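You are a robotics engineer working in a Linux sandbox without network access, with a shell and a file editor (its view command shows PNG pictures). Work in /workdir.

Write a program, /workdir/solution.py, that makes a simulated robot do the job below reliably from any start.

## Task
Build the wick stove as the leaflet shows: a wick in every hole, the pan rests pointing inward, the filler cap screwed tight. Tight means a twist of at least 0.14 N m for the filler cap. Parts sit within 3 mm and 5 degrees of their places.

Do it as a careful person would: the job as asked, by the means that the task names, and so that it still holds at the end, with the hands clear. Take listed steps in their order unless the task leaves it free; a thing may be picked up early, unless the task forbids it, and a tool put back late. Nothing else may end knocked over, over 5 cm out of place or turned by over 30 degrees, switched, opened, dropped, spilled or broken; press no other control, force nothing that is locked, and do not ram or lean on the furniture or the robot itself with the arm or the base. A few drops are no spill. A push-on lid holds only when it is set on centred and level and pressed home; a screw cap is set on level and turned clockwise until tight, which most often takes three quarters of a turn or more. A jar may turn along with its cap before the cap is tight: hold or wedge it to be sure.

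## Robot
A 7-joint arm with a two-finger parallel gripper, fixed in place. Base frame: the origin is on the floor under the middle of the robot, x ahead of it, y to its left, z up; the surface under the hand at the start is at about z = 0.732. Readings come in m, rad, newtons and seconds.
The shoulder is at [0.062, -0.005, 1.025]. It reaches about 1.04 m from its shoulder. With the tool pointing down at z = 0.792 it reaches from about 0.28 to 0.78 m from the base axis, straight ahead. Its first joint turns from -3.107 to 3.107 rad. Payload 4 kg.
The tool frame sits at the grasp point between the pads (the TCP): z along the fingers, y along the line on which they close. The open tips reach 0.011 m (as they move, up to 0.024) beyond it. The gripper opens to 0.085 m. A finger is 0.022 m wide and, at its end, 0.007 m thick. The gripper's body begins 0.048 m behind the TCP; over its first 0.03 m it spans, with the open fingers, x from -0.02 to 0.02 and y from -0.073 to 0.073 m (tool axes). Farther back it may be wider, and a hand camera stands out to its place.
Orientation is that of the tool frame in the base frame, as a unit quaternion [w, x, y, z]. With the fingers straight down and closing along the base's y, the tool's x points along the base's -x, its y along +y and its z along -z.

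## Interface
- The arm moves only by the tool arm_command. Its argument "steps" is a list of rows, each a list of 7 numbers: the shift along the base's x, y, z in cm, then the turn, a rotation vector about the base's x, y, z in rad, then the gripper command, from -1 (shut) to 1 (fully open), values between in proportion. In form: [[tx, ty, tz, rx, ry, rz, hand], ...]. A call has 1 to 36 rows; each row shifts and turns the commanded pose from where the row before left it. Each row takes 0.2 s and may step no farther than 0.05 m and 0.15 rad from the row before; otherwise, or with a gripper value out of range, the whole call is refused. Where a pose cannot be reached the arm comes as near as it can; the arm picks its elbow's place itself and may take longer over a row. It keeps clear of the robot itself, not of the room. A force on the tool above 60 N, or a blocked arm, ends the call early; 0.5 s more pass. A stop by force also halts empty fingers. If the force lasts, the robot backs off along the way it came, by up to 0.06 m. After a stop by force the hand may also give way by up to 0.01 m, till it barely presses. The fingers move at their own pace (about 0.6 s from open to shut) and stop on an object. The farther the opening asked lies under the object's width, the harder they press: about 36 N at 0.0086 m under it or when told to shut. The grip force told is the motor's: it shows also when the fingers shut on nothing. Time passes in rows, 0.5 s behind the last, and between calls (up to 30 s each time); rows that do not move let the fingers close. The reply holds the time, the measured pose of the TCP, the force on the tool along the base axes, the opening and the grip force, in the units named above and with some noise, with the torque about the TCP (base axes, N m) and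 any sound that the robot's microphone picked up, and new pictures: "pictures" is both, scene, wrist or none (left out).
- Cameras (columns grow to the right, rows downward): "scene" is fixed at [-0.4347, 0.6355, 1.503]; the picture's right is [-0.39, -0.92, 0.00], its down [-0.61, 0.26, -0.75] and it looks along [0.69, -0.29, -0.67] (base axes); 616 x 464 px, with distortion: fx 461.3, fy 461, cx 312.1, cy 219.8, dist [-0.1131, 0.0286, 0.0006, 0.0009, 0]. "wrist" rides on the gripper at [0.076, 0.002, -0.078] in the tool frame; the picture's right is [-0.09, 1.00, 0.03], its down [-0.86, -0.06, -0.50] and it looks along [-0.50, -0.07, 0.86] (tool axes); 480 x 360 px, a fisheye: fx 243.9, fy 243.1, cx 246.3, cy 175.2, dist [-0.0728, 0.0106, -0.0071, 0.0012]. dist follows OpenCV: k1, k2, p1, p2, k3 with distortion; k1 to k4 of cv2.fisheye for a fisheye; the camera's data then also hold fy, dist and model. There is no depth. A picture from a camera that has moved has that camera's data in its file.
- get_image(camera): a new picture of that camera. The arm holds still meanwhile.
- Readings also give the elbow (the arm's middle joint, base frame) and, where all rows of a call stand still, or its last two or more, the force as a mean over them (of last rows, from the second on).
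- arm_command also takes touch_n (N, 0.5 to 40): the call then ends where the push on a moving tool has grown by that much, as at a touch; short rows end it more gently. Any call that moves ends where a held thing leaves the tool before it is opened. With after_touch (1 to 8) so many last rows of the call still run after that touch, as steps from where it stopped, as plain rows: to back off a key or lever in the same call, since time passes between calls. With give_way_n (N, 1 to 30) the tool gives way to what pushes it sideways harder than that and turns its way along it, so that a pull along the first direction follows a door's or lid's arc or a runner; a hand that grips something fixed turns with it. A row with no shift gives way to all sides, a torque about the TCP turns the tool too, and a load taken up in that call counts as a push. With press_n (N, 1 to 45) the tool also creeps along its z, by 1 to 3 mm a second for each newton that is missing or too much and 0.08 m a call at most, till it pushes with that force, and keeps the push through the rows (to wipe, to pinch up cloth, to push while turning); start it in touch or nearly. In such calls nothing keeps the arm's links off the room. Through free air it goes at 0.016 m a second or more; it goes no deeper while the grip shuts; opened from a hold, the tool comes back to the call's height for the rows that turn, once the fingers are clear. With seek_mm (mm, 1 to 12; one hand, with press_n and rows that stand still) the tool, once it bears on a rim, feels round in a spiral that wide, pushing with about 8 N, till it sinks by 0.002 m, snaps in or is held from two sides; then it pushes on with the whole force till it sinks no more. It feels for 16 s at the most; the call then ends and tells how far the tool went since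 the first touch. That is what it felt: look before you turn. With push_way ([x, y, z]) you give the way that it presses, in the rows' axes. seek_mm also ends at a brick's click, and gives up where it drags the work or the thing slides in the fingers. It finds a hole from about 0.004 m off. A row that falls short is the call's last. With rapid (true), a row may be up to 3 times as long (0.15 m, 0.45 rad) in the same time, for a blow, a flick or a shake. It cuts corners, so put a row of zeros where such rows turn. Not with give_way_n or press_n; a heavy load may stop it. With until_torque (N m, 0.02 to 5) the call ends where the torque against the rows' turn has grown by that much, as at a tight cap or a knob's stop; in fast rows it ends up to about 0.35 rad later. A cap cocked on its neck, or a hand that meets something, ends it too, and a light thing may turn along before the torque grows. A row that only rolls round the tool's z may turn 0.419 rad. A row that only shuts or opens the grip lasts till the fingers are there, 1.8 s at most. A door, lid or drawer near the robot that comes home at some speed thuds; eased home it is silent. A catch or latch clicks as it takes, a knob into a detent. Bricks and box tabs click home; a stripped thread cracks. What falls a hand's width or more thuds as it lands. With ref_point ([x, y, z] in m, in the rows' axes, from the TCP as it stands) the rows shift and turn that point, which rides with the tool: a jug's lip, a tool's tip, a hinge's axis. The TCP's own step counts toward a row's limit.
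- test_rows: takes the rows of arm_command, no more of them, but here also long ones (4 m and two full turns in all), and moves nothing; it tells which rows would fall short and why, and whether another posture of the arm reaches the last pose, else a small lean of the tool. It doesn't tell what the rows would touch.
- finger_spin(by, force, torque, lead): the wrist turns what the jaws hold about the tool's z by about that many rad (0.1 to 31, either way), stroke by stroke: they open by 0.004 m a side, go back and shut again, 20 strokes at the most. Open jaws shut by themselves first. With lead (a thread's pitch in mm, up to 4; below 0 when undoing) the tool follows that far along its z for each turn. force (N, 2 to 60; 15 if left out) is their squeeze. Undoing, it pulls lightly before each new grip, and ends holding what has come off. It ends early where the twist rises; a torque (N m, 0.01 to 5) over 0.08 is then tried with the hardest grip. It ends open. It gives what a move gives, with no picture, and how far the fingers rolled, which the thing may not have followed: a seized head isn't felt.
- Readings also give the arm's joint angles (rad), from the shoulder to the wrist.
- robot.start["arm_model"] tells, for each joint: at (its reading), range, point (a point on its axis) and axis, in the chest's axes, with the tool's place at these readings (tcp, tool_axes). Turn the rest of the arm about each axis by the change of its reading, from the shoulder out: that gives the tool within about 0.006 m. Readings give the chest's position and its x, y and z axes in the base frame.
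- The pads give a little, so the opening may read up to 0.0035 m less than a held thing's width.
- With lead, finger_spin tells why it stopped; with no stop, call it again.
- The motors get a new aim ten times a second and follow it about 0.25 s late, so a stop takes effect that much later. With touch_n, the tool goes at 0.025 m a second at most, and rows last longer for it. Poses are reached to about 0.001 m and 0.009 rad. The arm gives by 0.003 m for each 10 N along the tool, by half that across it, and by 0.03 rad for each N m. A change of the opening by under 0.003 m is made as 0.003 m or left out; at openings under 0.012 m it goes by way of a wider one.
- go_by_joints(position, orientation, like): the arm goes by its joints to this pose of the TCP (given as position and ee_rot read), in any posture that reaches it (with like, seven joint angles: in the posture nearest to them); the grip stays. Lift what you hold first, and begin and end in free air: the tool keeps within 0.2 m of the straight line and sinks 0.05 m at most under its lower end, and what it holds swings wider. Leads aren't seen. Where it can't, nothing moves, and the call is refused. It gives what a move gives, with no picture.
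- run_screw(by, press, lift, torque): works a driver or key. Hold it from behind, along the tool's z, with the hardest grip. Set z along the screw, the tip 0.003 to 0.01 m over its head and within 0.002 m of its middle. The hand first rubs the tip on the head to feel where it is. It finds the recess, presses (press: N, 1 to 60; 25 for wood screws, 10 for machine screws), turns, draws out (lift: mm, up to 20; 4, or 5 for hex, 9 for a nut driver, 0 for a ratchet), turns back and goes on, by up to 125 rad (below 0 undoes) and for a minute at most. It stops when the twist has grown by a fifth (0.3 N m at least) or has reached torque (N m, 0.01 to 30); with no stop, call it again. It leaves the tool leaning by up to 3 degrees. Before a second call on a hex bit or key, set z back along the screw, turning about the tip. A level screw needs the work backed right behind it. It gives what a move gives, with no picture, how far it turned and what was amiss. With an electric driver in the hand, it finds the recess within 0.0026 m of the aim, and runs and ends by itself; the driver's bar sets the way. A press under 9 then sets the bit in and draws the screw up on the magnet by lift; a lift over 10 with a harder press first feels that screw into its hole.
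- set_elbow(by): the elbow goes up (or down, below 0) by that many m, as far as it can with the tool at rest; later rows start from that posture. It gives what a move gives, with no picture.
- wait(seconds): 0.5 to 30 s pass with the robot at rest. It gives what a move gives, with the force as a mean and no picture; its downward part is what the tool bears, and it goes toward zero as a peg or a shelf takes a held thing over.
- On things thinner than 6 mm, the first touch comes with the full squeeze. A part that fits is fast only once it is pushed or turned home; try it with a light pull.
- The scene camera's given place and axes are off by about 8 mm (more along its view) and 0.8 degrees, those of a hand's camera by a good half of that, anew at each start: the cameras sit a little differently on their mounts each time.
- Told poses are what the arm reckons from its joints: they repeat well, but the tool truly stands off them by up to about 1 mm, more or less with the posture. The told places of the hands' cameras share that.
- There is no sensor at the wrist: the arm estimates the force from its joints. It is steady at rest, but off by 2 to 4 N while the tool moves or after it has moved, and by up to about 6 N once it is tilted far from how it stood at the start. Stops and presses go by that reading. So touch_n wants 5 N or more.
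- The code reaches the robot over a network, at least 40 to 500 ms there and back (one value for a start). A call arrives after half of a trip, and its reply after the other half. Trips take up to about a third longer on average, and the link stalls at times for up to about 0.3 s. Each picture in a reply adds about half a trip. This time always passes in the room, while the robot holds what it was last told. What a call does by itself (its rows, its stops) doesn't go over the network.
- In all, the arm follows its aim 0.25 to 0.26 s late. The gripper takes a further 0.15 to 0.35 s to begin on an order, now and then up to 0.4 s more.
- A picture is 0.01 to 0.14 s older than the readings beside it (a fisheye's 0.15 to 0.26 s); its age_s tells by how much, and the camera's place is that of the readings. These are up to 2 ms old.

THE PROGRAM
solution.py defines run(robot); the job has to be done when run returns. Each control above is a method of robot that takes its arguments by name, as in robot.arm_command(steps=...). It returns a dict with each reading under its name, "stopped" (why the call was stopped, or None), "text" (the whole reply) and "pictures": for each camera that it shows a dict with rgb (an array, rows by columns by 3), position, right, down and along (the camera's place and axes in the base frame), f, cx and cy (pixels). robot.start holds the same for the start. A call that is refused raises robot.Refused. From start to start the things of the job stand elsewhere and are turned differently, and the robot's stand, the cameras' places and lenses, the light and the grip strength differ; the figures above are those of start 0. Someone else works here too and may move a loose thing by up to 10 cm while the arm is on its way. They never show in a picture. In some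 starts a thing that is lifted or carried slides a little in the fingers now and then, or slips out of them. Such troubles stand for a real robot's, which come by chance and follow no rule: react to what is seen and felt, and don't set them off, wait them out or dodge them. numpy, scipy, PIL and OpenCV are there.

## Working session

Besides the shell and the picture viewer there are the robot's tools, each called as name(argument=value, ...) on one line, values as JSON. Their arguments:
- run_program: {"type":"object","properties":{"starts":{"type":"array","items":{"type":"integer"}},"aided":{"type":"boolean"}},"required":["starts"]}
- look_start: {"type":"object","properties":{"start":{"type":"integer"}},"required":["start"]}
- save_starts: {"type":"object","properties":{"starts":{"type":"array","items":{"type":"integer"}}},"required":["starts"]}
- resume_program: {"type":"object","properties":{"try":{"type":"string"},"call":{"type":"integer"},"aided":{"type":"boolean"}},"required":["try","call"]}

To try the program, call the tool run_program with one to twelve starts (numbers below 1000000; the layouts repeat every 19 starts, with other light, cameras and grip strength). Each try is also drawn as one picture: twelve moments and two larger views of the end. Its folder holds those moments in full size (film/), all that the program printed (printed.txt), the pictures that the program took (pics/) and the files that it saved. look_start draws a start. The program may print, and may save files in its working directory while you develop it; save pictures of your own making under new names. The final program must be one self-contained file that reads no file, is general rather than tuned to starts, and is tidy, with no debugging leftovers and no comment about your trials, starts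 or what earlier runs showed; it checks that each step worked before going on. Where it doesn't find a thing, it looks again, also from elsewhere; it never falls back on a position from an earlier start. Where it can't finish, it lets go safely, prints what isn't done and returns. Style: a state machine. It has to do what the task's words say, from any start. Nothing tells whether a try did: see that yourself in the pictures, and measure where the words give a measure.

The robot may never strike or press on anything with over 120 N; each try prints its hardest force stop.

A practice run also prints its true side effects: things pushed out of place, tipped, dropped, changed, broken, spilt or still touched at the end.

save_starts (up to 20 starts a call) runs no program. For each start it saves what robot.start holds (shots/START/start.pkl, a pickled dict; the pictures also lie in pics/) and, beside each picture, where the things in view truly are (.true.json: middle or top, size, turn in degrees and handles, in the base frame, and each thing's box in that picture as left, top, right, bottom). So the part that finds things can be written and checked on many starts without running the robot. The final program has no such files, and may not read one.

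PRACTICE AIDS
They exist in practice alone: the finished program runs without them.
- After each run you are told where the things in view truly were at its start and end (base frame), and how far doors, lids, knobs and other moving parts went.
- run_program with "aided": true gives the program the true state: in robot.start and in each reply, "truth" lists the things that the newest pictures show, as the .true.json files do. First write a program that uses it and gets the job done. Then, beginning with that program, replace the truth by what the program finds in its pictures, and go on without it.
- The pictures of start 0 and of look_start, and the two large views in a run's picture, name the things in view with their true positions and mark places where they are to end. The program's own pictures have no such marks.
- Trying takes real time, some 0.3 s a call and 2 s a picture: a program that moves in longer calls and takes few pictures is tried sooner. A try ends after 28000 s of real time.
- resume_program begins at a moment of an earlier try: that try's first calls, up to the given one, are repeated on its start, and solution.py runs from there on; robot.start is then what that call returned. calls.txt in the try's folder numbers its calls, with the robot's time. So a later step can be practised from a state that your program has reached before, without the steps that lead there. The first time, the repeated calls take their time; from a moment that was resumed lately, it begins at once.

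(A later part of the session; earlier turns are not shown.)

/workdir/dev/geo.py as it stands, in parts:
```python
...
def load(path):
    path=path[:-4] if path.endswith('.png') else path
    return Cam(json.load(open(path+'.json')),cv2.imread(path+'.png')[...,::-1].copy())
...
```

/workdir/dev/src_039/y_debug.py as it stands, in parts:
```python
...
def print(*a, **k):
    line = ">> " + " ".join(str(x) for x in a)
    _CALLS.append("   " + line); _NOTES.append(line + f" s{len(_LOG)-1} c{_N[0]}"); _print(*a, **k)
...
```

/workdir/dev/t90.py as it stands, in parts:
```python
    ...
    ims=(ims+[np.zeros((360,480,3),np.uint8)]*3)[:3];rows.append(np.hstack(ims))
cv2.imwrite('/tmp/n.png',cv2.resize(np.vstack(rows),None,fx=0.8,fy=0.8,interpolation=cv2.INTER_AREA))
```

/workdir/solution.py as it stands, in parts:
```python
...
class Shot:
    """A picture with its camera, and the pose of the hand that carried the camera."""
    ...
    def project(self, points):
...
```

run_program(starts=[324,325,326,327,328,329,330,338,340,343,346,348])

```text
start 324: the program ran to its end; ended at 1249 s after 731 calls; force stops 0; side effects: none; picture: runs/040_start324/film.png
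truly, at the start (base frame, m): stove tank middle [0.477, 0.443, 0.777], turned 36.0 degrees; stove wick middle [0.062, 0.591, 0.772], turned -31.0 degrees; stove wick middle [0.098, 0.572, 0.772], turned -29.0 degrees; stove wick middle [0.133, 0.554, 0.772], turned -128.0 degrees; stove wick middle [0.168, 0.535, 0.772], turned -44.0 degrees; stove wick middle [0.083, 0.63, 0.772], turned -53.0 degrees; stove wick middle [0.118, 0.611, 0.772], turned -60.0 degrees; stove wick middle [0.154, 0.593, 0.772], turned 60.0 degrees; stove wick middle [0.189, 0.574, 0.772], turned -7.0 degrees; wide flame sleeve middle [0.701, 0.371, 0.779], turned -163.0 degrees; narrow flame sleeve middle [0.185, 0.718, 0.782], turned -151.0 degrees; wind shield middle [0.365, 0.708, 0.784], turned 70.0 degrees; flame spreader middle [0.235, 0.386, 0.749], turned -122.0 degrees; pan rest middle [0.582, 0.268, 0.814], turned -178.0 degrees; pan rest middle [0.583, 0.213, 0.814], turned -178.0 degrees; pan rest middle [0.585, 0.158, 0.814], turned -178.0 degrees
truly, at the end (base frame, m): stove tank middle [0.478, 0.443, 0.777], turned 36.0 degrees; stove wick middle [0.456, 0.473, 0.808], turned -101.0 degrees; stove wick middle [0.499, 0.415, 0.808], turned 141.0 degrees; stove wick middle [0.471, 0.408, 0.808], turned -148.0 degrees; stove wick middle [0.442, 0.45, 0.808], turned -25.0 degrees; wide flame sleeve middle [0.478, 0.443, 0.839], turned -143.0 degrees; narrow flame sleeve middle [0.477, 0.444, 0.852], turned -179.0 degrees; wind shield middle [0.477, 0.444, 0.836], turned -15.0 degrees; flame spreader middle [0.478, 0.444, 0.901], turned -130.0 degrees; pan rest middle [0.549, 0.452, 0.86], turned 6.0 degrees; pan rest middle [0.434, 0.504, 0.86], turned 126.0 degrees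; pan rest middle [0.447, 0.378, 0.86], turned -114.0 degrees; filler cap middle [0.533, 0.366, 0.799], turned 121.0 degrees; slotted block middle [0.56, 0.212, 0.753], turned -89.0 degrees; small palm oil bottle middle [0.609, 0.083, 0.795], turned -70.0 degrees; small palm oil bottle middle [0.742, 0.21, 0.795], turned 15.0 degrees
flame spreader, locate: the part is not where it was
wind shield, carry: the arm was stopped: stopped in row 5: the held thing left the tool; the commanded pose is now the measured one
The stove is built.

start 325: the program ran to its end; ended at 940 s after 547 calls; force stops 0; side effects: none; picture: runs/040_start325/film.png
truly, at the start (base frame, m): stove tank middle [0.507, 0.511, 0.77], turned -42.0 degrees; stove wick middle [0.135, 0.649, 0.765], turned -63.0 degrees; stove wick middle [0.165, 0.622, 0.765], turned -33.0 degrees; stove wick middle [0.194, 0.595, 0.765], turned -74.0 degrees; stove wick middle [0.224, 0.568, 0.765], turned 57.0 degrees; stove wick middle [0.165, 0.681, 0.765], turned -89.0 degrees; stove wick middle [0.194, 0.655, 0.765], turned -113.0 degrees; stove wick middle [0.224, 0.628, 0.765], turned -104.0 degrees; stove wick middle [0.254, 0.601, 0.765], turned 133.0 degrees; wide flame sleeve middle [0.313, 0.695, 0.773], turned 153.0 degrees; narrow flame sleeve middle [0.425, 0.725, 0.775], turned 64.0 degrees; wind shield middle [0.708, 0.373, 0.778], turned 34.0 degrees; flame spreader middle [0.373, 0.344, 0.743], turned 54.0 degrees; pan rest middle [0.553, 0.26, 0.807], turned -129.0 degrees; pan rest middle [0.596, 0.225, 0.807], turned -129.0 degrees; pan rest middle [0.639, 0.19, 0.807], turned -129.0 degrees
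truly, at the end (base frame, m): stove tank middle [0.51, 0.51, 0.77], turned -43.0 degrees; stove wick middle [0.536, 0.486, 0.801], turned -106.0 degrees; stove wick middle [0.474, 0.51, 0.801], turned -72.0 degrees; stove wick middle [0.484, 0.535, 0.801], turned 158.0 degrees; stove wick middle [0.546, 0.512, 0.801], turned 74.0 degrees; wide flame sleeve middle [0.51, 0.51, 0.833], turned 112.0 degrees; narrow flame sleeve middle [0.51, 0.511, 0.845], turned 50.0 degrees; wind shield middle [0.51, 0.51, 0.83], turned 5.0 degrees; flame spreader middle [0.51, 0.511, 0.895], turned 55.0 degrees; pan rest middle [0.531, 0.439, 0.854], turned -73.0 degrees; pan rest middle [0.561, 0.565, 0.854], turned 47.0 degrees; pan rest middle [0.438, 0.527, 0.854], turned 167.0 degrees; filler cap middle [0.444, 0.441, 0.792], turned -180.0 degrees; slotted block middle [0.585, 0.203, 0.746], turned -39.0 degrees; leaflet middle [0.742, 0.688, 0.863], turned -45.0 degrees; small palm oil bottle middle [0.79, 0.203, 0.788], turned -10.0 degrees
The stove is built.

start 326: the program ran to its end; ended at 1134 s after 554 calls; force stops 0; side effects: none; picture: runs/040_start326/film.png
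truly, at the start (base frame, m): stove tank middle [0.421, 0.529, 0.773], turned -62.0 degrees; stove wick middle [0.109, 0.576, 0.768], turned 78.0 degrees; stove wick middle [0.135, 0.546, 0.768], turned -3.0 degrees; stove wick middle [0.162, 0.516, 0.768], turned -109.0 degrees; stove wick middle [0.188, 0.486, 0.768], turned 76.0 degrees; stove wick middle [0.142, 0.605, 0.768], turned 118.0 degrees; stove wick middle [0.168, 0.575, 0.768], turned -88.0 degrees; stove wick middle [0.195, 0.545, 0.768], turned -51.0 degrees; stove wick middle [0.221, 0.515, 0.768], turned -149.0 degrees; wide flame sleeve middle [0.607, 0.388, 0.776], turned -89.0 degrees; narrow flame sleeve middle [0.344, 0.759, 0.778], turned -13.0 degrees; wind shield middle [0.109, 0.731, 0.781], turned -34.0 degrees; flame spreader middle [0.274, 0.668, 0.746], turned -167.0 degrees; pan rest middle [0.518, 0.298, 0.81], turned -148.0 degrees; pan rest middle [0.548, 0.251, 0.81], turned -148.0 degrees; pan rest middle [0.577, 0.204, 0.81], turned -148.0 degrees
truly, at the end (base frame, m): stove tank middle [0.421, 0.529, 0.773], turned -62.0 degrees; stove wick middle [0.386, 0.54, 0.804], turned 100.0 degrees; stove wick middle [0.404, 0.56, 0.804], turned 179.0 degrees; stove wick middle [0.438, 0.497, 0.804], turned 118.0 degrees; wide flame sleeve middle [0.421, 0.528, 0.836], turned -66.0 degrees; narrow flame sleeve middle [0.42, 0.529, 0.848], turned -30.0 degrees; wind shield middle [0.42, 0.529, 0.833], turned -126.0 degrees; flame spreader middle [0.42, 0.529, 0.898], turned 175.0 degrees; pan rest middle [0.418, 0.455, 0.857], turned -92.0 degrees; pan rest middle [0.359, 0.568, 0.857], turned 148.0 degrees; pan rest middle [0.485, 0.563, 0.856], turned 28.0 degrees; filler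 cap middle [0.337, 0.485, 0.795], turned 135.0 degrees; slotted block middle [0.528, 0.239, 0.749], turned -58.0 degrees; wick block middle [0.165, 0.545, 0.75], turned -49.0 degrees; leaflet middle [0.594, 0.758, 0.866], turned -47.0 degrees; small palm oil bottle middle [0.674, 0.2, 0.791], turned -50.0 degrees
The stove is built.

start 327: the program ran to its end; ended at 2814 s after 1090 calls; force stops 0; side effects: none; picture: runs/040_start327/film.png
truly, at the start (base frame, m): stove tank middle [0.477, 0.569, 0.768], turned -52.0 degrees; stove wick middle [0.144, 0.647, 0.763], turned -127.0 degrees; stove wick middle [0.16, 0.61, 0.763], turned 118.0 degrees; stove wick middle [0.176, 0.573, 0.763], turned -134.0 degrees; stove wick middle [0.192, 0.537, 0.763], turned -63.0 degrees; stove wick middle [0.185, 0.664, 0.763], turned 163.0 degrees; stove wick middle [0.201, 0.627, 0.763], turned -154.0 degrees; stove wick middle [0.217, 0.591, 0.763], turned 86.0 degrees; stove wick middle [0.233, 0.554, 0.763], turned 147.0 degrees; wide flame sleeve middle [0.087, 0.743, 0.77], turned 175.0 degrees; narrow flame sleeve middle [0.257, 0.782, 0.773], turned 171.0 degrees; wind shield middle [0.614, 0.399, 0.775], turned -66.0 degrees; flame spreader middle [0.299, 0.379, 0.74], turned 52.0 degrees; pan rest middle [0.512, 0.317, 0.805], turned -118.0 degrees; pan rest middle [0.561, 0.292, 0.805], turned -118.0 degrees; pan rest middle [0.61, 0.266, 0.805], turned -118.0 degrees
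truly, at the end (base frame, m): stove tank middle [0.477, 0.569, 0.768], turned -52.0 degrees; stove wick middle [0.506, 0.592, 0.799], turned 126.0 degrees; stove wick middle [0.482, 0.605, 0.799], turned 123.0 degrees; stove wick middle [0.472, 0.534, 0.799], turned -161.0 degrees; wide flame sleeve middle [0.477, 0.569, 0.83], turned 117.0 degrees; narrow flame sleeve middle [0.478, 0.569, 0.843], turned 149.0 degrees; wind shield middle [0.614, 0.399, 0.775], turned -66.0 degrees; flame spreader middle [0.46, 0.709, 0.742], turned -31.0 degrees; pan rest middle [0.512, 0.317, 0.805], turned -118.0 degrees; pan rest middle [0.561, 0.292, 0.805], turned -118.0 degrees; pan rest middle [0.61, 0.266, 0.805], turned -118.0 degrees; filler cap middle [0.402, 0.511, 0.79], turned -28.0 degrees; leaflet middle [0.649, 0.788, 0.861], turned -40.0 degrees; wick block middle [0.189, 0.6, 0.745], turned -67.0 degrees; small empty bottle middle [0.261, 0.985, 0.784], turned 111.0 degrees
wide sleeve, locate: the part is not where it was
wide sleeve, pick: the part is not in the fingers
flame spreader, inspect: the part is not to be seen in its place
flame spreader, inspect: the part is not to be seen in its place
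flame spreader, inspect: the part is not to be seen in its place
flame spreader, inspect: the part is not to be seen in its place
flame spreader, inspect: the part is not to be seen in its place
flame spreader, inspect: the part is not to be seen in its place
flame spreader, inspect: the part is not to be seen in its place
flame spreader, inspect: the part is not to be seen in its place
flame spreader, gauge: the part is not in the fingers
flame spreader, choose: the hand cannot get at the part
flame spreader, choose: the hand cannot get at the part
flame spreader, choose: the hand cannot get at the part
flame spreader, choose: the hand cannot get at the part
flame spreader, choose: the hand cannot get at the part
flame spreader, choose: the hand cannot get at the part
flame spreader, choose: the hand cannot get at the part
Not done: flame spreader, wind shield, pan rest 1, pan rest 2, pan rest 3

start 328: the program ran to its end; ended at 1042 s after 541 calls; force stops 0; side effects: none; picture: runs/040_start328/film.png
truly, at the start (base frame, m): stove tank middle [0.35, 0.485, 0.769], turned -28.0 degrees; stove wick middle [0.018, 0.579, 0.764], turned -45.0 degrees; stove wick middle [0.051, 0.557, 0.764], turned -49.0 degrees; stove wick middle [0.084, 0.535, 0.764], turned -159.0 degrees; stove wick middle [0.118, 0.512, 0.764], turned 128.0 degrees; stove wick middle [0.042, 0.615, 0.764], turned -11.0 degrees; stove wick middle [0.075, 0.593, 0.764], turned -59.0 degrees; stove wick middle [0.109, 0.571, 0.764], turned 107.0 degrees; stove wick middle [0.142, 0.549, 0.764], turned 162.0 degrees; wide flame sleeve middle [0.211, 0.636, 0.771], turned 38.0 degrees; narrow flame sleeve middle [0.157, 0.815, 0.774], turned 153.0 degrees; wind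 shield middle [0.564, 0.391, 0.776], turned -123.0 degrees; flame spreader middle [0.273, 0.324, 0.741], turned 7.0 degrees; pan rest middle [0.427, 0.266, 0.806], turned -100.0 degrees; pan rest middle [0.481, 0.257, 0.806], turned -100.0 degrees; pan rest middle [0.536, 0.247, 0.806], turned -100.0 degrees
truly, at the end (base frame, m): stove tank middle [0.351, 0.486, 0.769], turned -29.0 degrees; stove wick middle [0.342, 0.52, 0.8], turned -134.0 degrees; stove wick middle [0.334, 0.453, 0.8], turned 83.0 degrees; stove wick middle [0.317, 0.476, 0.8], turned 4.0 degrees; stove wick middle [0.32, 0.503, 0.8], turned -133.0 degrees; stove wick middle [0.369, 0.518, 0.8], turned 93.0 degrees; wide flame sleeve middle [0.352, 0.485, 0.831], turned 24.0 degrees; narrow flame sleeve middle [0.352, 0.485, 0.844], turned 124.0 degrees; wind shield middle [0.352, 0.486, 0.828], turned -106.0 degrees; flame spreader middle [0.352, 0.485, 0.893], turned 7.0 degrees; pan rest middle [0.278, 0.485, 0.852], turned -179.0 degrees; pan rest middle [0.389, 0.422, 0.852], turned -59.0 degrees; pan rest middle [0.387, 0.548, 0.852], turned 61.0 degrees; filler cap middle [0.305, 0.402, 0.791], turned 131.0 degrees; wick block middle [0.08, 0.564, 0.746], turned -34.0 degrees; leaflet middle [0.457, 0.762, 0.861], turned -45.0 degrees
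The stove is built.

start 329: the program ran to its end; ended at 1010 s after 573 calls; force stops 0; side effects: none; picture: runs/040_start329/film.png
truly, at the start (base frame, m): stove tank middle [0.376, 0.546, 0.77], turned -42.0 degrees; stove wick middle [0.003, 0.621, 0.765], turned 112.0 degrees; stove wick middle [0.029, 0.591, 0.765], turned 105.0 degrees; stove wick middle [0.054, 0.56, 0.765], turned 75.0 degrees; stove wick middle [0.08, 0.529, 0.765], turned -35.0 degrees; stove wick middle [0.037, 0.649, 0.765], turned 62.0 degrees; stove wick middle [0.063, 0.619, 0.765], turned -55.0 degrees; stove wick middle [0.088, 0.588, 0.765], turned -57.0 degrees; stove wick middle [0.114, 0.557, 0.765], turned -38.0 degrees; wide flame sleeve middle [0.291, 0.777, 0.773], turned 17.0 degrees; narrow flame sleeve middle [0.056, 0.775, 0.775], turned 27.0 degrees; wind shield middle [0.483, 0.238, 0.778], turned -174.0 degrees; flame spreader middle [0.212, 0.62, 0.743], turned 26.0 degrees; pan rest middle [0.642, 0.416, 0.807], turned -180.0 degrees; pan rest middle [0.642, 0.361, 0.807], turned -180.0 degrees; pan rest middle [0.642, 0.306, 0.807], turned -180.0 degrees
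truly, at the end (base frame, m): stove tank middle [0.377, 0.547, 0.77], turned -42.0 degrees; stove wick middle [0.35, 0.572, 0.801], turned 71.0 degrees; stove wick middle [0.402, 0.574, 0.801], turned 123.0 degrees; stove wick middle [0.34, 0.545, 0.801], turned 65.0 degrees; stove wick middle [0.376, 0.583, 0.801], turned -8.0 degrees; stove wick middle [0.413, 0.549, 0.801], turned -100.0 degrees; wide flame sleeve middle [0.378, 0.547, 0.833], turned 6.0 degrees; narrow flame sleeve middle [0.378, 0.547, 0.845], turned -1.0 degrees; wind shield middle [0.376, 0.546, 0.83], turned -157.0 degrees; flame spreader middle [0.378, 0.547, 0.895], turned -31.0 degrees; pan rest middle [0.399, 0.476, 0.854], turned -72.0 degrees; pan rest middle [0.304, 0.562, 0.854], turned 167.0 degrees; pan rest middle [0.427, 0.601, 0.854], turned 48.0 degrees; filler cap middle [0.313, 0.477, 0.793], turned 120.0 degrees; leaflet middle [0.625, 0.736, 0.863], turned -42.0 degrees; slotted block middle [0.618, 0.357, 0.746], turned -89.0 degrees
The stove is built.

start 330: the program ran to its end; ended at 956 s after 537 calls; force stops 0; side effects: none; picture: runs/040_start330/film.png
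truly, at the start (base frame, m): stove tank middle [0.37, 0.427, 0.764], turned -43.0 degrees; stove wick middle [0.054, 0.547, 0.759], turned -180.0 degrees; stove wick middle [0.084, 0.521, 0.759], turned -138.0 degrees; stove wick middle [0.113, 0.494, 0.759], turned 112.0 degrees; stove wick middle [0.143, 0.467, 0.759], turned 116.0 degrees; stove wick middle [0.084, 0.58, 0.759], turned 166.0 degrees; stove wick middle [0.113, 0.553, 0.759], turned -5.0 degrees; stove wick middle [0.143, 0.526, 0.759], turned -98.0 degrees; stove wick middle [0.173, 0.499, 0.759], turned -171.0 degrees; wide flame sleeve middle [0.262, 0.695, 0.767], turned 97.0 degrees; narrow flame sleeve middle [0.03, 0.662, 0.769], turned 117.0 degrees; wind shield middle [0.444, 0.156, 0.772], turned -72.0 degrees; flame spreader middle [0.263, 0.307, 0.737], turned -162.0 degrees; pan rest middle [0.684, 0.261, 0.801], turned 107.0 degrees; pan rest middle [0.632, 0.245, 0.801], turned 107.0 degrees; pan rest middle [0.579, 0.229, 0.801], turned 107.0 degrees
truly, at the end (base frame, m): stove tank middle [0.37, 0.427, 0.764], turned -43.0 degrees; stove wick middle [0.334, 0.426, 0.795], turned 167.0 degrees; stove wick middle [0.344, 0.451, 0.795], turned -77.0 degrees; wide flame sleeve middle [0.369, 0.428, 0.827], turned 144.0 degrees; narrow flame sleeve middle [0.369, 0.427, 0.839], turned 89.0 degrees; wind shield middle [0.371, 0.428, 0.824], turned -40.0 degrees; flame spreader middle [0.37, 0.427, 0.889], turned 50.0 degrees; pan rest middle [0.391, 0.357, 0.848], turned -73.0 degrees; pan rest middle [0.298, 0.444, 0.848], turned 167.0 degrees; pan rest middle [0.419, 0.48, 0.847], turned 47.0 degrees; filler cap middle [0.305, 0.358, 0.786], turned -75.0 degrees; leaflet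 middle [0.62, 0.628, 0.857], turned -42.0 degrees; slotted block middle [0.623, 0.267, 0.74], turned -163.0 degrees
The stove is built.

start 338: the program ran to its end; ended at 978 s after 551 calls; force stops 0; side effects: none; picture: runs/040_start338/film.png
truly, at the start (base frame, m): stove tank middle [0.363, 0.471, 0.776], turned -48.0 degrees; stove wick middle [0.018, 0.504, 0.771], turned 111.0 degrees; stove wick middle [0.05, 0.479, 0.771], turned 169.0 degrees; stove wick middle [0.082, 0.455, 0.771], turned 62.0 degrees; stove wick middle [0.113, 0.431, 0.771], turned -57.0 degrees; stove wick middle [0.045, 0.539, 0.771], turned -115.0 degrees; stove wick middle [0.077, 0.514, 0.771], turned 75.0 degrees; stove wick middle [0.108, 0.49, 0.771], turned -4.0 degrees; stove wick middle [0.14, 0.466, 0.771], turned 100.0 degrees; wide flame sleeve middle [0.643, 0.332, 0.779], turned -69.0 degrees; narrow flame sleeve middle [0.041, 0.73, 0.781], turned -81.0 degrees; wind shield middle [0.491, 0.181, 0.784], turned 125.0 degrees; flame spreader middle [-0.01, 0.633, 0.749], turned 13.0 degrees; pan rest middle [0.332, 0.745, 0.813], turned 175.0 degrees; pan rest middle [0.327, 0.69, 0.813], turned 175.0 degrees; pan rest middle [0.322, 0.635, 0.813], turned 175.0 degrees
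truly, at the end (base frame, m): stove tank middle [0.364, 0.472, 0.776], turned -48.0 degrees; stove wick middle [0.328, 0.475, 0.807], turned -117.0 degrees; stove wick middle [0.34, 0.499, 0.807], turned -18.0 degrees; wide flame sleeve middle [0.363, 0.473, 0.839], turned -41.0 degrees; narrow flame sleeve middle [0.364, 0.473, 0.851], turned -114.0 degrees; wind shield middle [0.364, 0.473, 0.836], turned 167.0 degrees; flame spreader middle [0.364, 0.473, 0.901], turned -20.0 degrees; pan rest middle [0.294, 0.494, 0.86], turned 162.0 degrees; pan rest middle [0.379, 0.4, 0.86], turned -77.0 degrees; pan rest middle [0.417, 0.521, 0.859], turned 42.0 degrees; filler cap middle [0.293, 0.409, 0.798], turned -50.0 degrees; leaflet middle [0.622, 0.614, 0.869], turned -33.0 degrees; slotted block middle [0.303, 0.692, 0.752], turned -95.0 degrees
pan rest 3, seat: the part has slid in the fingers
pan rest 3, seat: the part has slid in the fingers
The stove is built.

start 340: the program ran to its end; ended at 904 s after 505 calls; force stops 0; side effects: none; picture: runs/040_start340/film.png
truly, at the start (base frame, m): stove tank middle [0.47, 0.5, 0.766], turned -44.0 degrees; stove wick middle [0.151, 0.602, 0.761], turned -70.0 degrees; stove wick middle [0.183, 0.579, 0.761], turned 167.0 degrees; stove wick middle [0.216, 0.557, 0.761], turned -69.0 degrees; stove wick middle [0.249, 0.534, 0.761], turned -13.0 degrees; stove wick middle [0.176, 0.638, 0.761], turned -62.0 degrees; stove wick middle [0.208, 0.616, 0.761], turned 163.0 degrees; stove wick middle [0.241, 0.593, 0.761], turned 105.0 degrees; stove wick middle [0.274, 0.57, 0.761], turned 63.0 degrees; wide flame sleeve middle [0.418, 0.702, 0.768], turned 146.0 degrees; narrow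 flame sleeve middle [0.285, 0.814, 0.771], turned 47.0 degrees; wind shield middle [0.751, 0.343, 0.773], turned 139.0 degrees; flame spreader middle [0.318, 0.435, 0.738], turned -46.0 degrees; pan rest middle [0.566, 0.258, 0.803], turned -116.0 degrees; pan rest middle [0.615, 0.233, 0.803], turned -116.0 degrees; pan rest middle [0.664, 0.209, 0.803], turned -116.0 degrees
truly, at the end (base frame, m): stove tank middle [0.471, 0.5, 0.766], turned -44.0 degrees; stove wick middle [0.497, 0.475, 0.797], turned 105.0 degrees; stove wick middle [0.435, 0.5, 0.797], turned -45.0 degrees; wide flame sleeve middle [0.472, 0.5, 0.828], turned 130.0 degrees; narrow flame sleeve middle [0.471, 0.501, 0.841], turned 18.0 degrees; wind shield middle [0.471, 0.5, 0.825], turned 139.0 degrees; flame spreader middle [0.472, 0.501, 0.89], turned 179.0 degrees; pan rest middle [0.491, 0.431, 0.849], turned -74.0 degrees; pan rest middle [0.522, 0.552, 0.849], turned 46.0 degrees; pan rest middle [0.401, 0.518, 0.849], turned 166.0 degrees; filler cap middle [0.405, 0.432, 0.788], turned -19.0 degrees; slotted block middle [0.605, 0.213, 0.742], turned -26.0 degrees; leaflet middle [0.639, 0.724, 0.858], turned -46.0 degrees; small palm oil bottle middle [0.751, 0.188, 0.784], turned -4.0 degrees
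The stove is built.

start 343: the program ran to its end; ended at 1679 s after 915 calls; force stops 0; side effects: none; picture: runs/040_start343/film.png
truly, at the start (base frame, m): stove tank middle [0.477, 0.443, 0.777], turned 36.0 degrees; stove wick middle [0.062, 0.591, 0.772], turned -31.0 degrees; stove wick middle [0.098, 0.572, 0.772], turned -29.0 degrees; stove wick middle [0.133, 0.554, 0.772], turned -128.0 degrees; stove wick middle [0.168, 0.535, 0.772], turned -44.0 degrees; stove wick middle [0.083, 0.63, 0.772], turned -53.0 degrees; stove wick middle [0.118, 0.611, 0.772], turned -60.0 degrees; stove wick middle [0.154, 0.593, 0.772], turned 60.0 degrees; stove wick middle [0.189, 0.574, 0.772], turned -7.0 degrees; wide flame sleeve middle [0.701, 0.371, 0.779], turned -163.0 degrees; narrow flame sleeve middle [0.185, 0.718, 0.782], turned -151.0 degrees; wind shield middle [0.365, 0.708, 0.784], turned 70.0 degrees; flame spreader middle [0.235, 0.386, 0.749], turned -122.0 degrees; pan rest middle [0.582, 0.268, 0.814], turned -178.0 degrees; pan rest middle [0.583, 0.213, 0.814], turned -178.0 degrees; pan rest middle [0.585, 0.158, 0.814], turned -178.0 degrees
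truly, at the end (base frame, m): stove tank middle [0.477, 0.444, 0.777], turned 36.0 degrees; stove wick middle [0.455, 0.473, 0.808], turned -101.0 degrees; stove wick middle [0.507, 0.465, 0.808], turned -53.0 degrees; stove wick middle [0.499, 0.414, 0.808], turned 141.0 degrees; stove wick middle [0.472, 0.408, 0.808], turned -143.0 degrees; stove wick middle [0.442, 0.45, 0.808], turned -10.0 degrees; wide flame sleeve middle [0.477, 0.443, 0.839], turned -169.0 degrees; narrow flame sleeve middle [0.476, 0.444, 0.852], turned -175.0 degrees; wind shield middle [0.476, 0.444, 0.836], turned 15.0 degrees; flame spreader middle [0.476, 0.444, 0.901], turned -131.0 degrees; pan rest middle [0.549, 0.451, 0.86], turned 5.0 degrees; pan rest middle [0.435, 0.502, 0.86], turned 126.0 degrees; pan rest middle [0.446, 0.377, 0.86], turned -115.0 degrees; filler cap middle [0.532, 0.366, 0.799], turned 121.0 degrees; slotted block middle [0.56, 0.212, 0.753], turned -89.0 degrees; small palm oil bottle middle [0.609, 0.083, 0.795], turned -70.0 degrees
pan rest 1, carry: the arm was stopped: stopped in row 4: the held thing left the tool; the commanded pose is now the measured one
pan rest 1, inspect: the part is not to be seen in its place
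pan rest 1, inspect: the part is not to be seen in its place
pan rest 1, pick: the part is not in the fingers
pan rest 1, inspect: the part is not to be seen in its place
pan rest 1, inspect: the part is not to be seen in its place
pan rest 1, seat: the part has slid in the fingers
The stove is built.

start 346: the program ran to its end; ended at 904 s after 479 calls; force stops 0; side effects: none; picture: runs/040_start346/film.png
truly, at the start (base frame, m): stove tank middle [0.477, 0.569, 0.768], turned -52.0 degrees; stove wick middle [0.144, 0.647, 0.763], turned -127.0 degrees; stove wick middle [0.16, 0.61, 0.763], turned 118.0 degrees; stove wick middle [0.176, 0.573, 0.763], turned -134.0 degrees; stove wick middle [0.192, 0.537, 0.763], turned -63.0 degrees; stove wick middle [0.185, 0.664, 0.763], turned 163.0 degrees; stove wick middle [0.201, 0.627, 0.763], turned -154.0 degrees; stove wick middle [0.217, 0.591, 0.763], turned 86.0 degrees; stove wick middle [0.233, 0.554, 0.763], turned 147.0 degrees; wide flame sleeve middle [0.087, 0.743, 0.77], turned 175.0 degrees; narrow flame sleeve middle [0.257, 0.782, 0.773], turned 171.0 degrees; wind shield middle [0.614, 0.399, 0.775], turned -66.0 degrees; flame spreader middle [0.299, 0.379, 0.74], turned 52.0 degrees; pan rest middle [0.512, 0.317, 0.805], turned -118.0 degrees; pan rest middle [0.561, 0.292, 0.805], turned -118.0 degrees; pan rest middle [0.61, 0.266, 0.805], turned -118.0 degrees
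truly, at the end (base frame, m): stove tank middle [0.477, 0.569, 0.768], turned -52.0 degrees; stove wick middle [0.455, 0.597, 0.799], turned 167.0 degrees; stove wick middle [0.499, 0.54, 0.799], turned -171.0 degrees; stove wick middle [0.441, 0.574, 0.799], turned 155.0 degrees; wide flame sleeve middle [0.478, 0.569, 0.83], turned -179.0 degrees; narrow flame sleeve middle [0.477, 0.568, 0.843], turned 148.0 degrees; wind shield middle [0.476, 0.569, 0.827], turned 0.0 degrees; flame spreader middle [0.477, 0.568, 0.892], turned 45.0 degrees; pan rest middle [0.535, 0.614, 0.851], turned 37.0 degrees; pan rest middle [0.408, 0.596, 0.851], turned 158.0 degrees; pan rest middle [0.486, 0.497, 0.851], turned -82.0 degrees; filler cap middle [0.402, 0.511, 0.79], turned -24.0 degrees; slotted block middle [0.553, 0.27, 0.744], turned -28.0 degrees; leaflet middle [0.649, 0.788, 0.861], turned -40.0 degrees; small palm oil bottle middle [0.675, 0.169, 0.786], turned -31.0 degrees
The stove is built.

start 348: the program ran to its end; ended at 1111 s after 646 calls; force stops 0; side effects: none; picture: runs/040_start348/film.png
truly, at the start (base frame, m): stove tank middle [0.376, 0.546, 0.77], turned -42.0 degrees; stove wick middle [0.003, 0.621, 0.765], turned 112.0 degrees; stove wick middle [0.029, 0.591, 0.765], turned 105.0 degrees; stove wick middle [0.054, 0.56, 0.765], turned 75.0 degrees; stove wick middle [0.08, 0.529, 0.765], turned -35.0 degrees; stove wick middle [0.037, 0.649, 0.765], turned 62.0 degrees; stove wick middle [0.063, 0.619, 0.765], turned -55.0 degrees; stove wick middle [0.088, 0.588, 0.765], turned -57.0 degrees; stove wick middle [0.114, 0.557, 0.765], turned -38.0 degrees; wide flame sleeve middle [0.291, 0.777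, 0.773], turned 17.0 degrees; narrow flame sleeve middle [0.056, 0.775, 0.775], turned 27.0 degrees; wind shield middle [0.483, 0.238, 0.778], turned -174.0 degrees; flame spreader middle [0.212, 0.62, 0.743], turned 26.0 degrees; pan rest middle [0.642, 0.416, 0.807], turned -180.0 degrees; pan rest middle [0.642, 0.361, 0.807], turned -180.0 degrees; pan rest middle [0.642, 0.306, 0.807], turned -180.0 degrees
truly, at the end (base frame, m): stove tank middle [0.377, 0.546, 0.77], turned -42.0 degrees; stove wick middle [0.35, 0.57, 0.801], turned 70.0 degrees; stove wick middle [0.402, 0.573, 0.801], turned 123.0 degrees; stove wick middle [0.341, 0.545, 0.801], turned 65.0 degrees; stove wick middle [0.413, 0.547, 0.801], turned -101.0 degrees; wide flame sleeve middle [0.377, 0.546, 0.833], turned 6.0 degrees; narrow flame sleeve middle [0.377, 0.546, 0.845], turned -1.0 degrees; wind shield middle [0.376, 0.547, 0.83], turned -155.0 degrees; flame spreader middle [0.377, 0.546, 0.895], turned -32.0 degrees; pan rest middle [0.306, 0.561, 0.853], turned 168.0 degrees; pan rest middle [0.399, 0.476, 0.854], turned -72.0 degrees; pan rest middle [0.426, 0.601, 0.854], turned 48.0 degrees; filler cap middle [0.313, 0.476, 0.792], turned 107.0 degrees; leaflet middle [0.625, 0.736, 0.863], turned -42.0 degrees; slotted block middle [0.618, 0.359, 0.746], turned -90.0 degrees
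pan rest 2, seat: the part has slid in the fingers
The stove is built.
```

```bash
cd /workdir; diff solution.py runs/040_start327/solution.py && echo same; cat > dev/t92.py <<'E'
import sys,glob,json,numpy as np
c=np.array([0.477,0.569,0.892])
for f in sorted(glob.glob('/workdir/runs/040_start327/pics/*_wrist.json'),key=lambda f:int(f.split('/')[-1].split('_')[0])):
    j=json.load(open(f));p=np.array(j['position']);k=int(f.split('/')[-1].split('_')[0])
    if k>400 and np.linalg.norm(p-c)<0.23: print(k,((p-c)*1000).round().astype(int),end='; ')
E
python3 dev/t92.py
```

```text
same
447 [-17  65 140]; 449 [ 13  66 170]; 451 [-16  96 170]; 453 [-46  65 170]; 455 [-17  35 170]; 458 [-16  66 140]; 469 [ 28  45 166]; 471 [-59  28 161]; 483 [ 16  32 191]; 495 [ 25  42 181]; 497 [-59  27 177]; 499 [-155 -137   25]; 508 [ 30  49 145]; 518 [ 23  39 199]; 521 [-64  24 193]; 525 [-63  24 193]; 527 [ 22  40 200]; 559 [  16 -103  188]; 561 [ 68 -17 203]; 563 [-49  60 201]; 565 [-102  -28  186]; 568 [ 41  46 176]; 578 [ 31  50 144]; 580 [ 60  50 174]; 582 [ 31  79 174]; 584 [ -1  49 174]; 586 [ 30  19 174]; 589 [ 29  50 144]; 598 [ 22  39 199]; 600 [-62  26 194]; 604 [-62  25 193]; 606 [ 23  39 199]; 639 [  18 -101  185]; 641 [ 68 -16 200]; 643 [-47  59 198]; 645 [-100  -26  183]; 647 [ 43  47 175]; 655 [ 31  48 144]; 657 [ 60  48 174]; 659 [ 30  78 174]; 661 [ -1  48 174]; 664 [ 30  18 174]; 667 [ 29  49 143]; 680 [ 23  39 199]; 682 [-62  24 193]; 686 [-62  24 193]; 688 [ 23  39 200]; 720 [  16 -103  187]; 722 [ 70 -15 203]; 724 [-49  60 200]; 726 [-101  -27  187]; 729 [ 34  53 176]; 736 [ 30  49 144]; 738 [ 60  48 173]; 740 [ 30  79 174]; 742 [  0  48 173]; 744 [ 30  19 174]; 747 [ 29  49 144]; 756 [ 23  39 199]; 758 [-61  25 192]; 762 [-62  24 193]; 764 [ 23  40 199]; 796 [  17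 -102  185]; 798 [ 68 -17 199]; 800 [-49  58 199]; 802 [-101  -28  184]; 805 [ 32  51 178]; 812 [ 30  49 146]; 814 [ 60  49 174]; 816 [ 29  79 175]; 818 [  0  49 174]; 820 [ 30  19 175]; 853 [  18 -102  178]; 855 [ 70 -17 193]; 857 [-47  60 191]; 859 [-99 -26 178]; 862 [-5 20 46]; 864 [ 33  98 114]; 866 [-97 174  74]; 868 [-136   83   46]; 900 [  18 -101  178]; 902 [ 70 -15 193]; 904 [-46  60 188]; 906 [-98 -26 177]; 911 [-4 19 39]; 913 [ 35  97 108]; 915 [-94 171  67]; 917 [-134   81   38]; 949 [  18 -101  180]; 951 [ 69 -16 193]; 953 [-49  60 191]; 955 [-100  -26  178]; 958 [-2 11 55]; 960 [ 36  89 121]; 962 [-91 167  60]; 964 [-131   78   33]; 996 [  18 -102  177]; 998 [ 71 -16 191]; 1000 [-48  59 191]; 1002 [-99 -26 178]; 1005 [-1 11 53]; 1007 [ 38  90 120]; 1009 [-89 167  60]; 1012 [-135   75   51]; 1043 [  20 -100  178]; 1045 [ 71 -15 193]; 1047 [-47  60 191]; 1049 [-100  -26  178]; 1053 [-1 10 55]; 1055 [ 37  89 122]; 1057 [-90 167  61]; 1059 [-130   78   33]; 1090 [  19 -100  178]; 1093 [ 69 -16 191]; 1095 [-47  60 191]; 1097 [-99 -25 177]; 1100 [-3 10 50]; 1102 [ 37  90 118]; 1104 [-89 168  57]; 1106 [-135   74   51]; 1138 [  17 -102  178]; 1140 [ 70 -16 193]; 1142 [-46  61 191]; 1144 [-99 -27 180]; 1147 [-2 11 53]; 1149 [ 37  89 120]; 1151 [-89 167  59]; 1153 [-135   75   51]; 
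```

View /workdir/runs/040_start327/film.png

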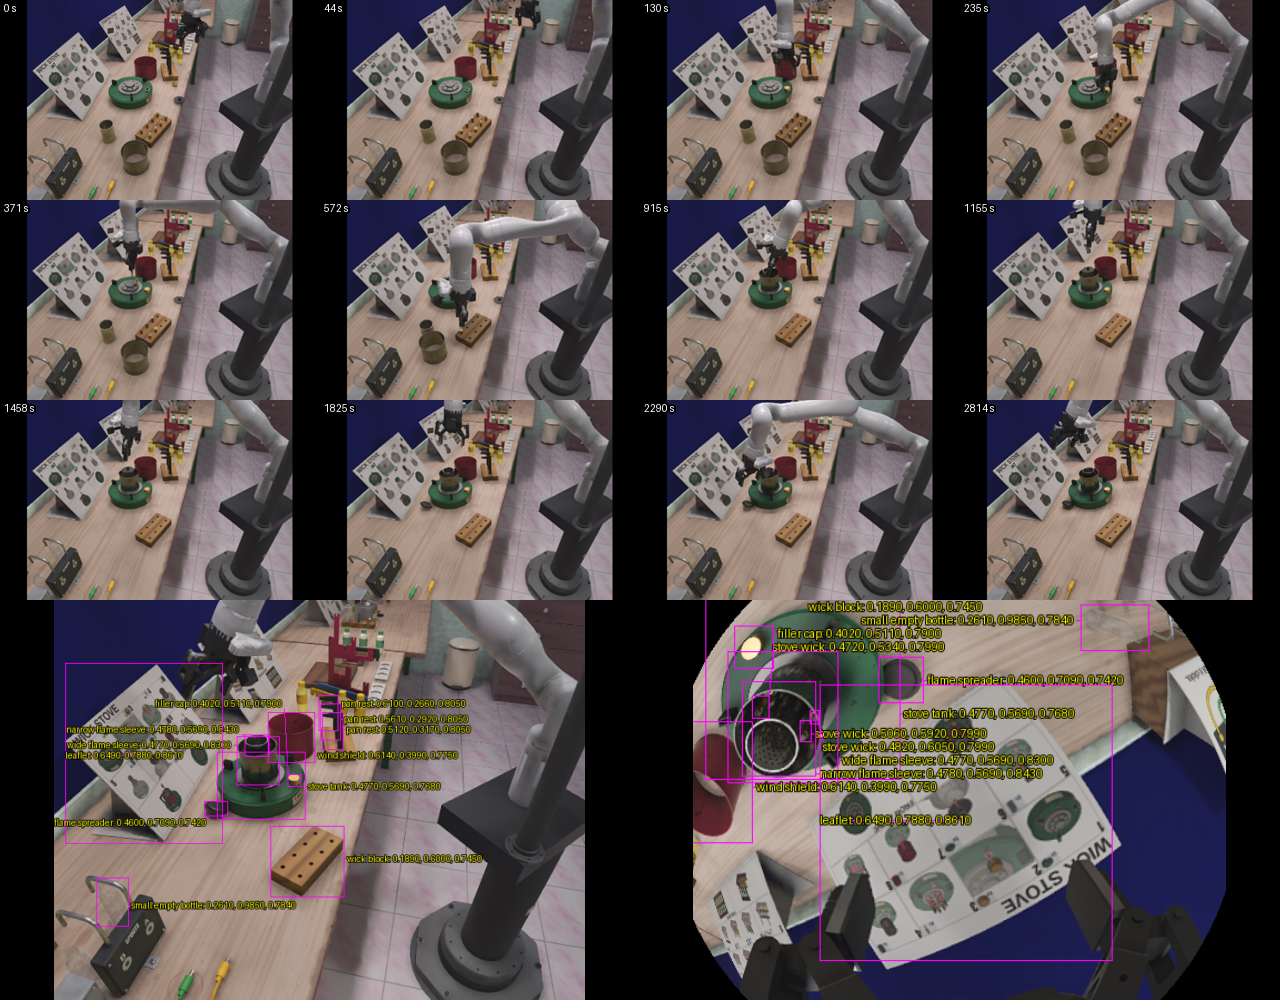

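```bash
cd /workdir && cat > dev/t93.py <<'E'
import sys,glob,json,cv2,numpy as np
sys.path.insert(0,'/workdir')
from solution import *
d=sys.argv[1];c=np.array(eval(sys.argv[2]));ks=eval(sys.argv[3]);h=int(sys.argv[4])
ims=[]
for k in ks:
    f=f'/workdir/runs/{d}/pics/{k:03d}_wrist.json';j=json.load(open(f));im=cv2.imread(f[:-4]+'png');j['rgb']=im[...,::-1];s=Shot(j)
    u,v=s.project(c).astype(int);P=cv2.copyMakeBorder(im,200,200,200,200,0)
    t=cv2.resize(P[v+200-h:v+200+h,u+200-h:u+200+h],(300,300),interpolation=cv2.INTER_CUBIC)
    t=(255*(t/255)**0.7).astype(np.uint8);cv2.putText(t,f'#{k}',(5,20),0,0.6,(0,255,255),2);ims.append(t)
while len(ims)%4: ims.append(ims[0]*0)
cv2.imwrite('/tmp/n.png',np.vstack([np.hstack(ims[i:i+4]) for i in range(0,len(ims),4)]))
E
python3 dev/t93.py 040_start327 0.477,0.569,0.892 508,518,521,559,561,563,568,578,598,600,680,756,805,812,818,820 85
```

```text
(no output)
```

View /tmp/n.png

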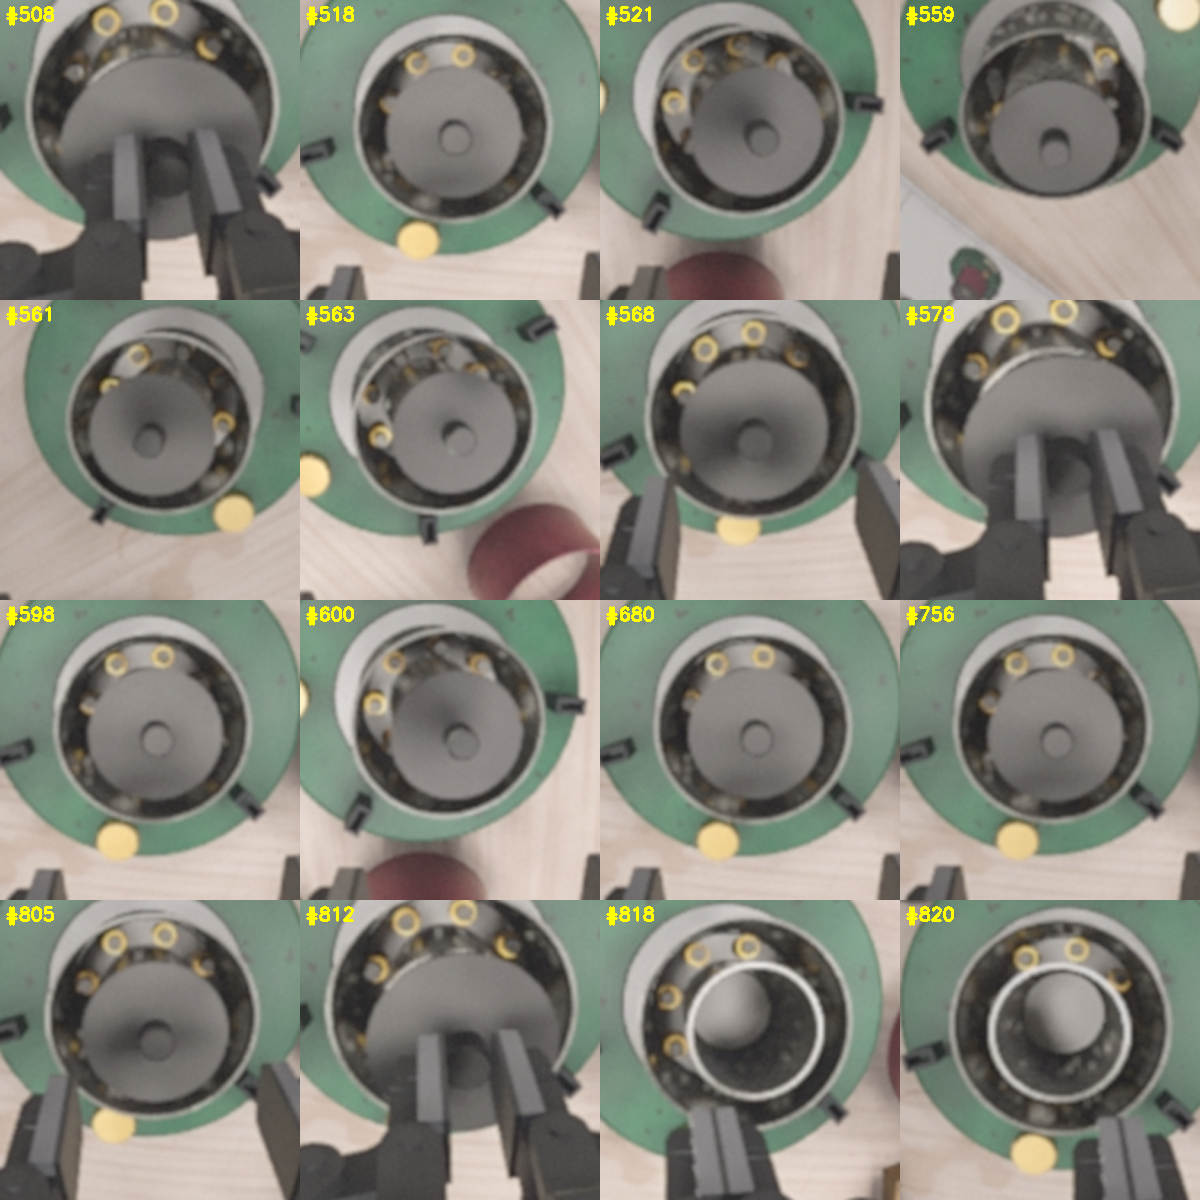

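save_starts(starts=[312,313,314,315,316,317,318,319,320,321,322,323,324,325,326,327,328,329,330,343])

```text
shots/312: start.pkl, pics/000_scene.true.json, pics/000_wrist.true.json
shots/313: start.pkl, pics/000_scene.true.json, pics/000_wrist.true.json
shots/314: start.pkl, pics/000_scene.true.json, pics/000_wrist.true.json
shots/315: start.pkl, pics/000_scene.true.json, pics/000_wrist.true.json
shots/316: start.pkl, pics/000_scene.true.json, pics/000_wrist.true.json
shots/317: start.pkl, pics/000_scene.true.json, pics/000_wrist.true.json
shots/318: start.pkl, pics/000_scene.true.json, pics/000_wrist.true.json
shots/319: start.pkl, pics/000_scene.true.json, pics/000_wrist.true.json
shots/320: start.pkl, pics/000_scene.true.json, pics/000_wrist.true.json
shots/321: start.pkl, pics/000_scene.true.json, pics/000_wrist.true.json
shots/322: start.pkl, pics/000_scene.true.json, pics/000_wrist.true.json
shots/323: start.pkl, pics/000_scene.true.json, pics/000_wrist.true.json
shots/324: start.pkl, pics/000_scene.true.json, pics/000_wrist.true.json
shots/325: start.pkl, pics/000_scene.true.json, pics/000_wrist.true.json
shots/326: start.pkl, pics/000_scene.true.json, pics/000_wrist.true.json
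shots/327: start.pkl, pics/000_scene.true.json, pics/000_wrist.true.json
shots/328: start.pkl, pics/000_scene.true.json, pics/000_wrist.true.json
shots/329: start.pkl, pics/000_scene.true.json, pics/000_wrist.true.json
shots/330: start.pkl, pics/000_scene.true.json, pics/000_wrist.true.json
shots/343: start.pkl, pics/000_scene.true.json, pics/000_wrist.true.json
```

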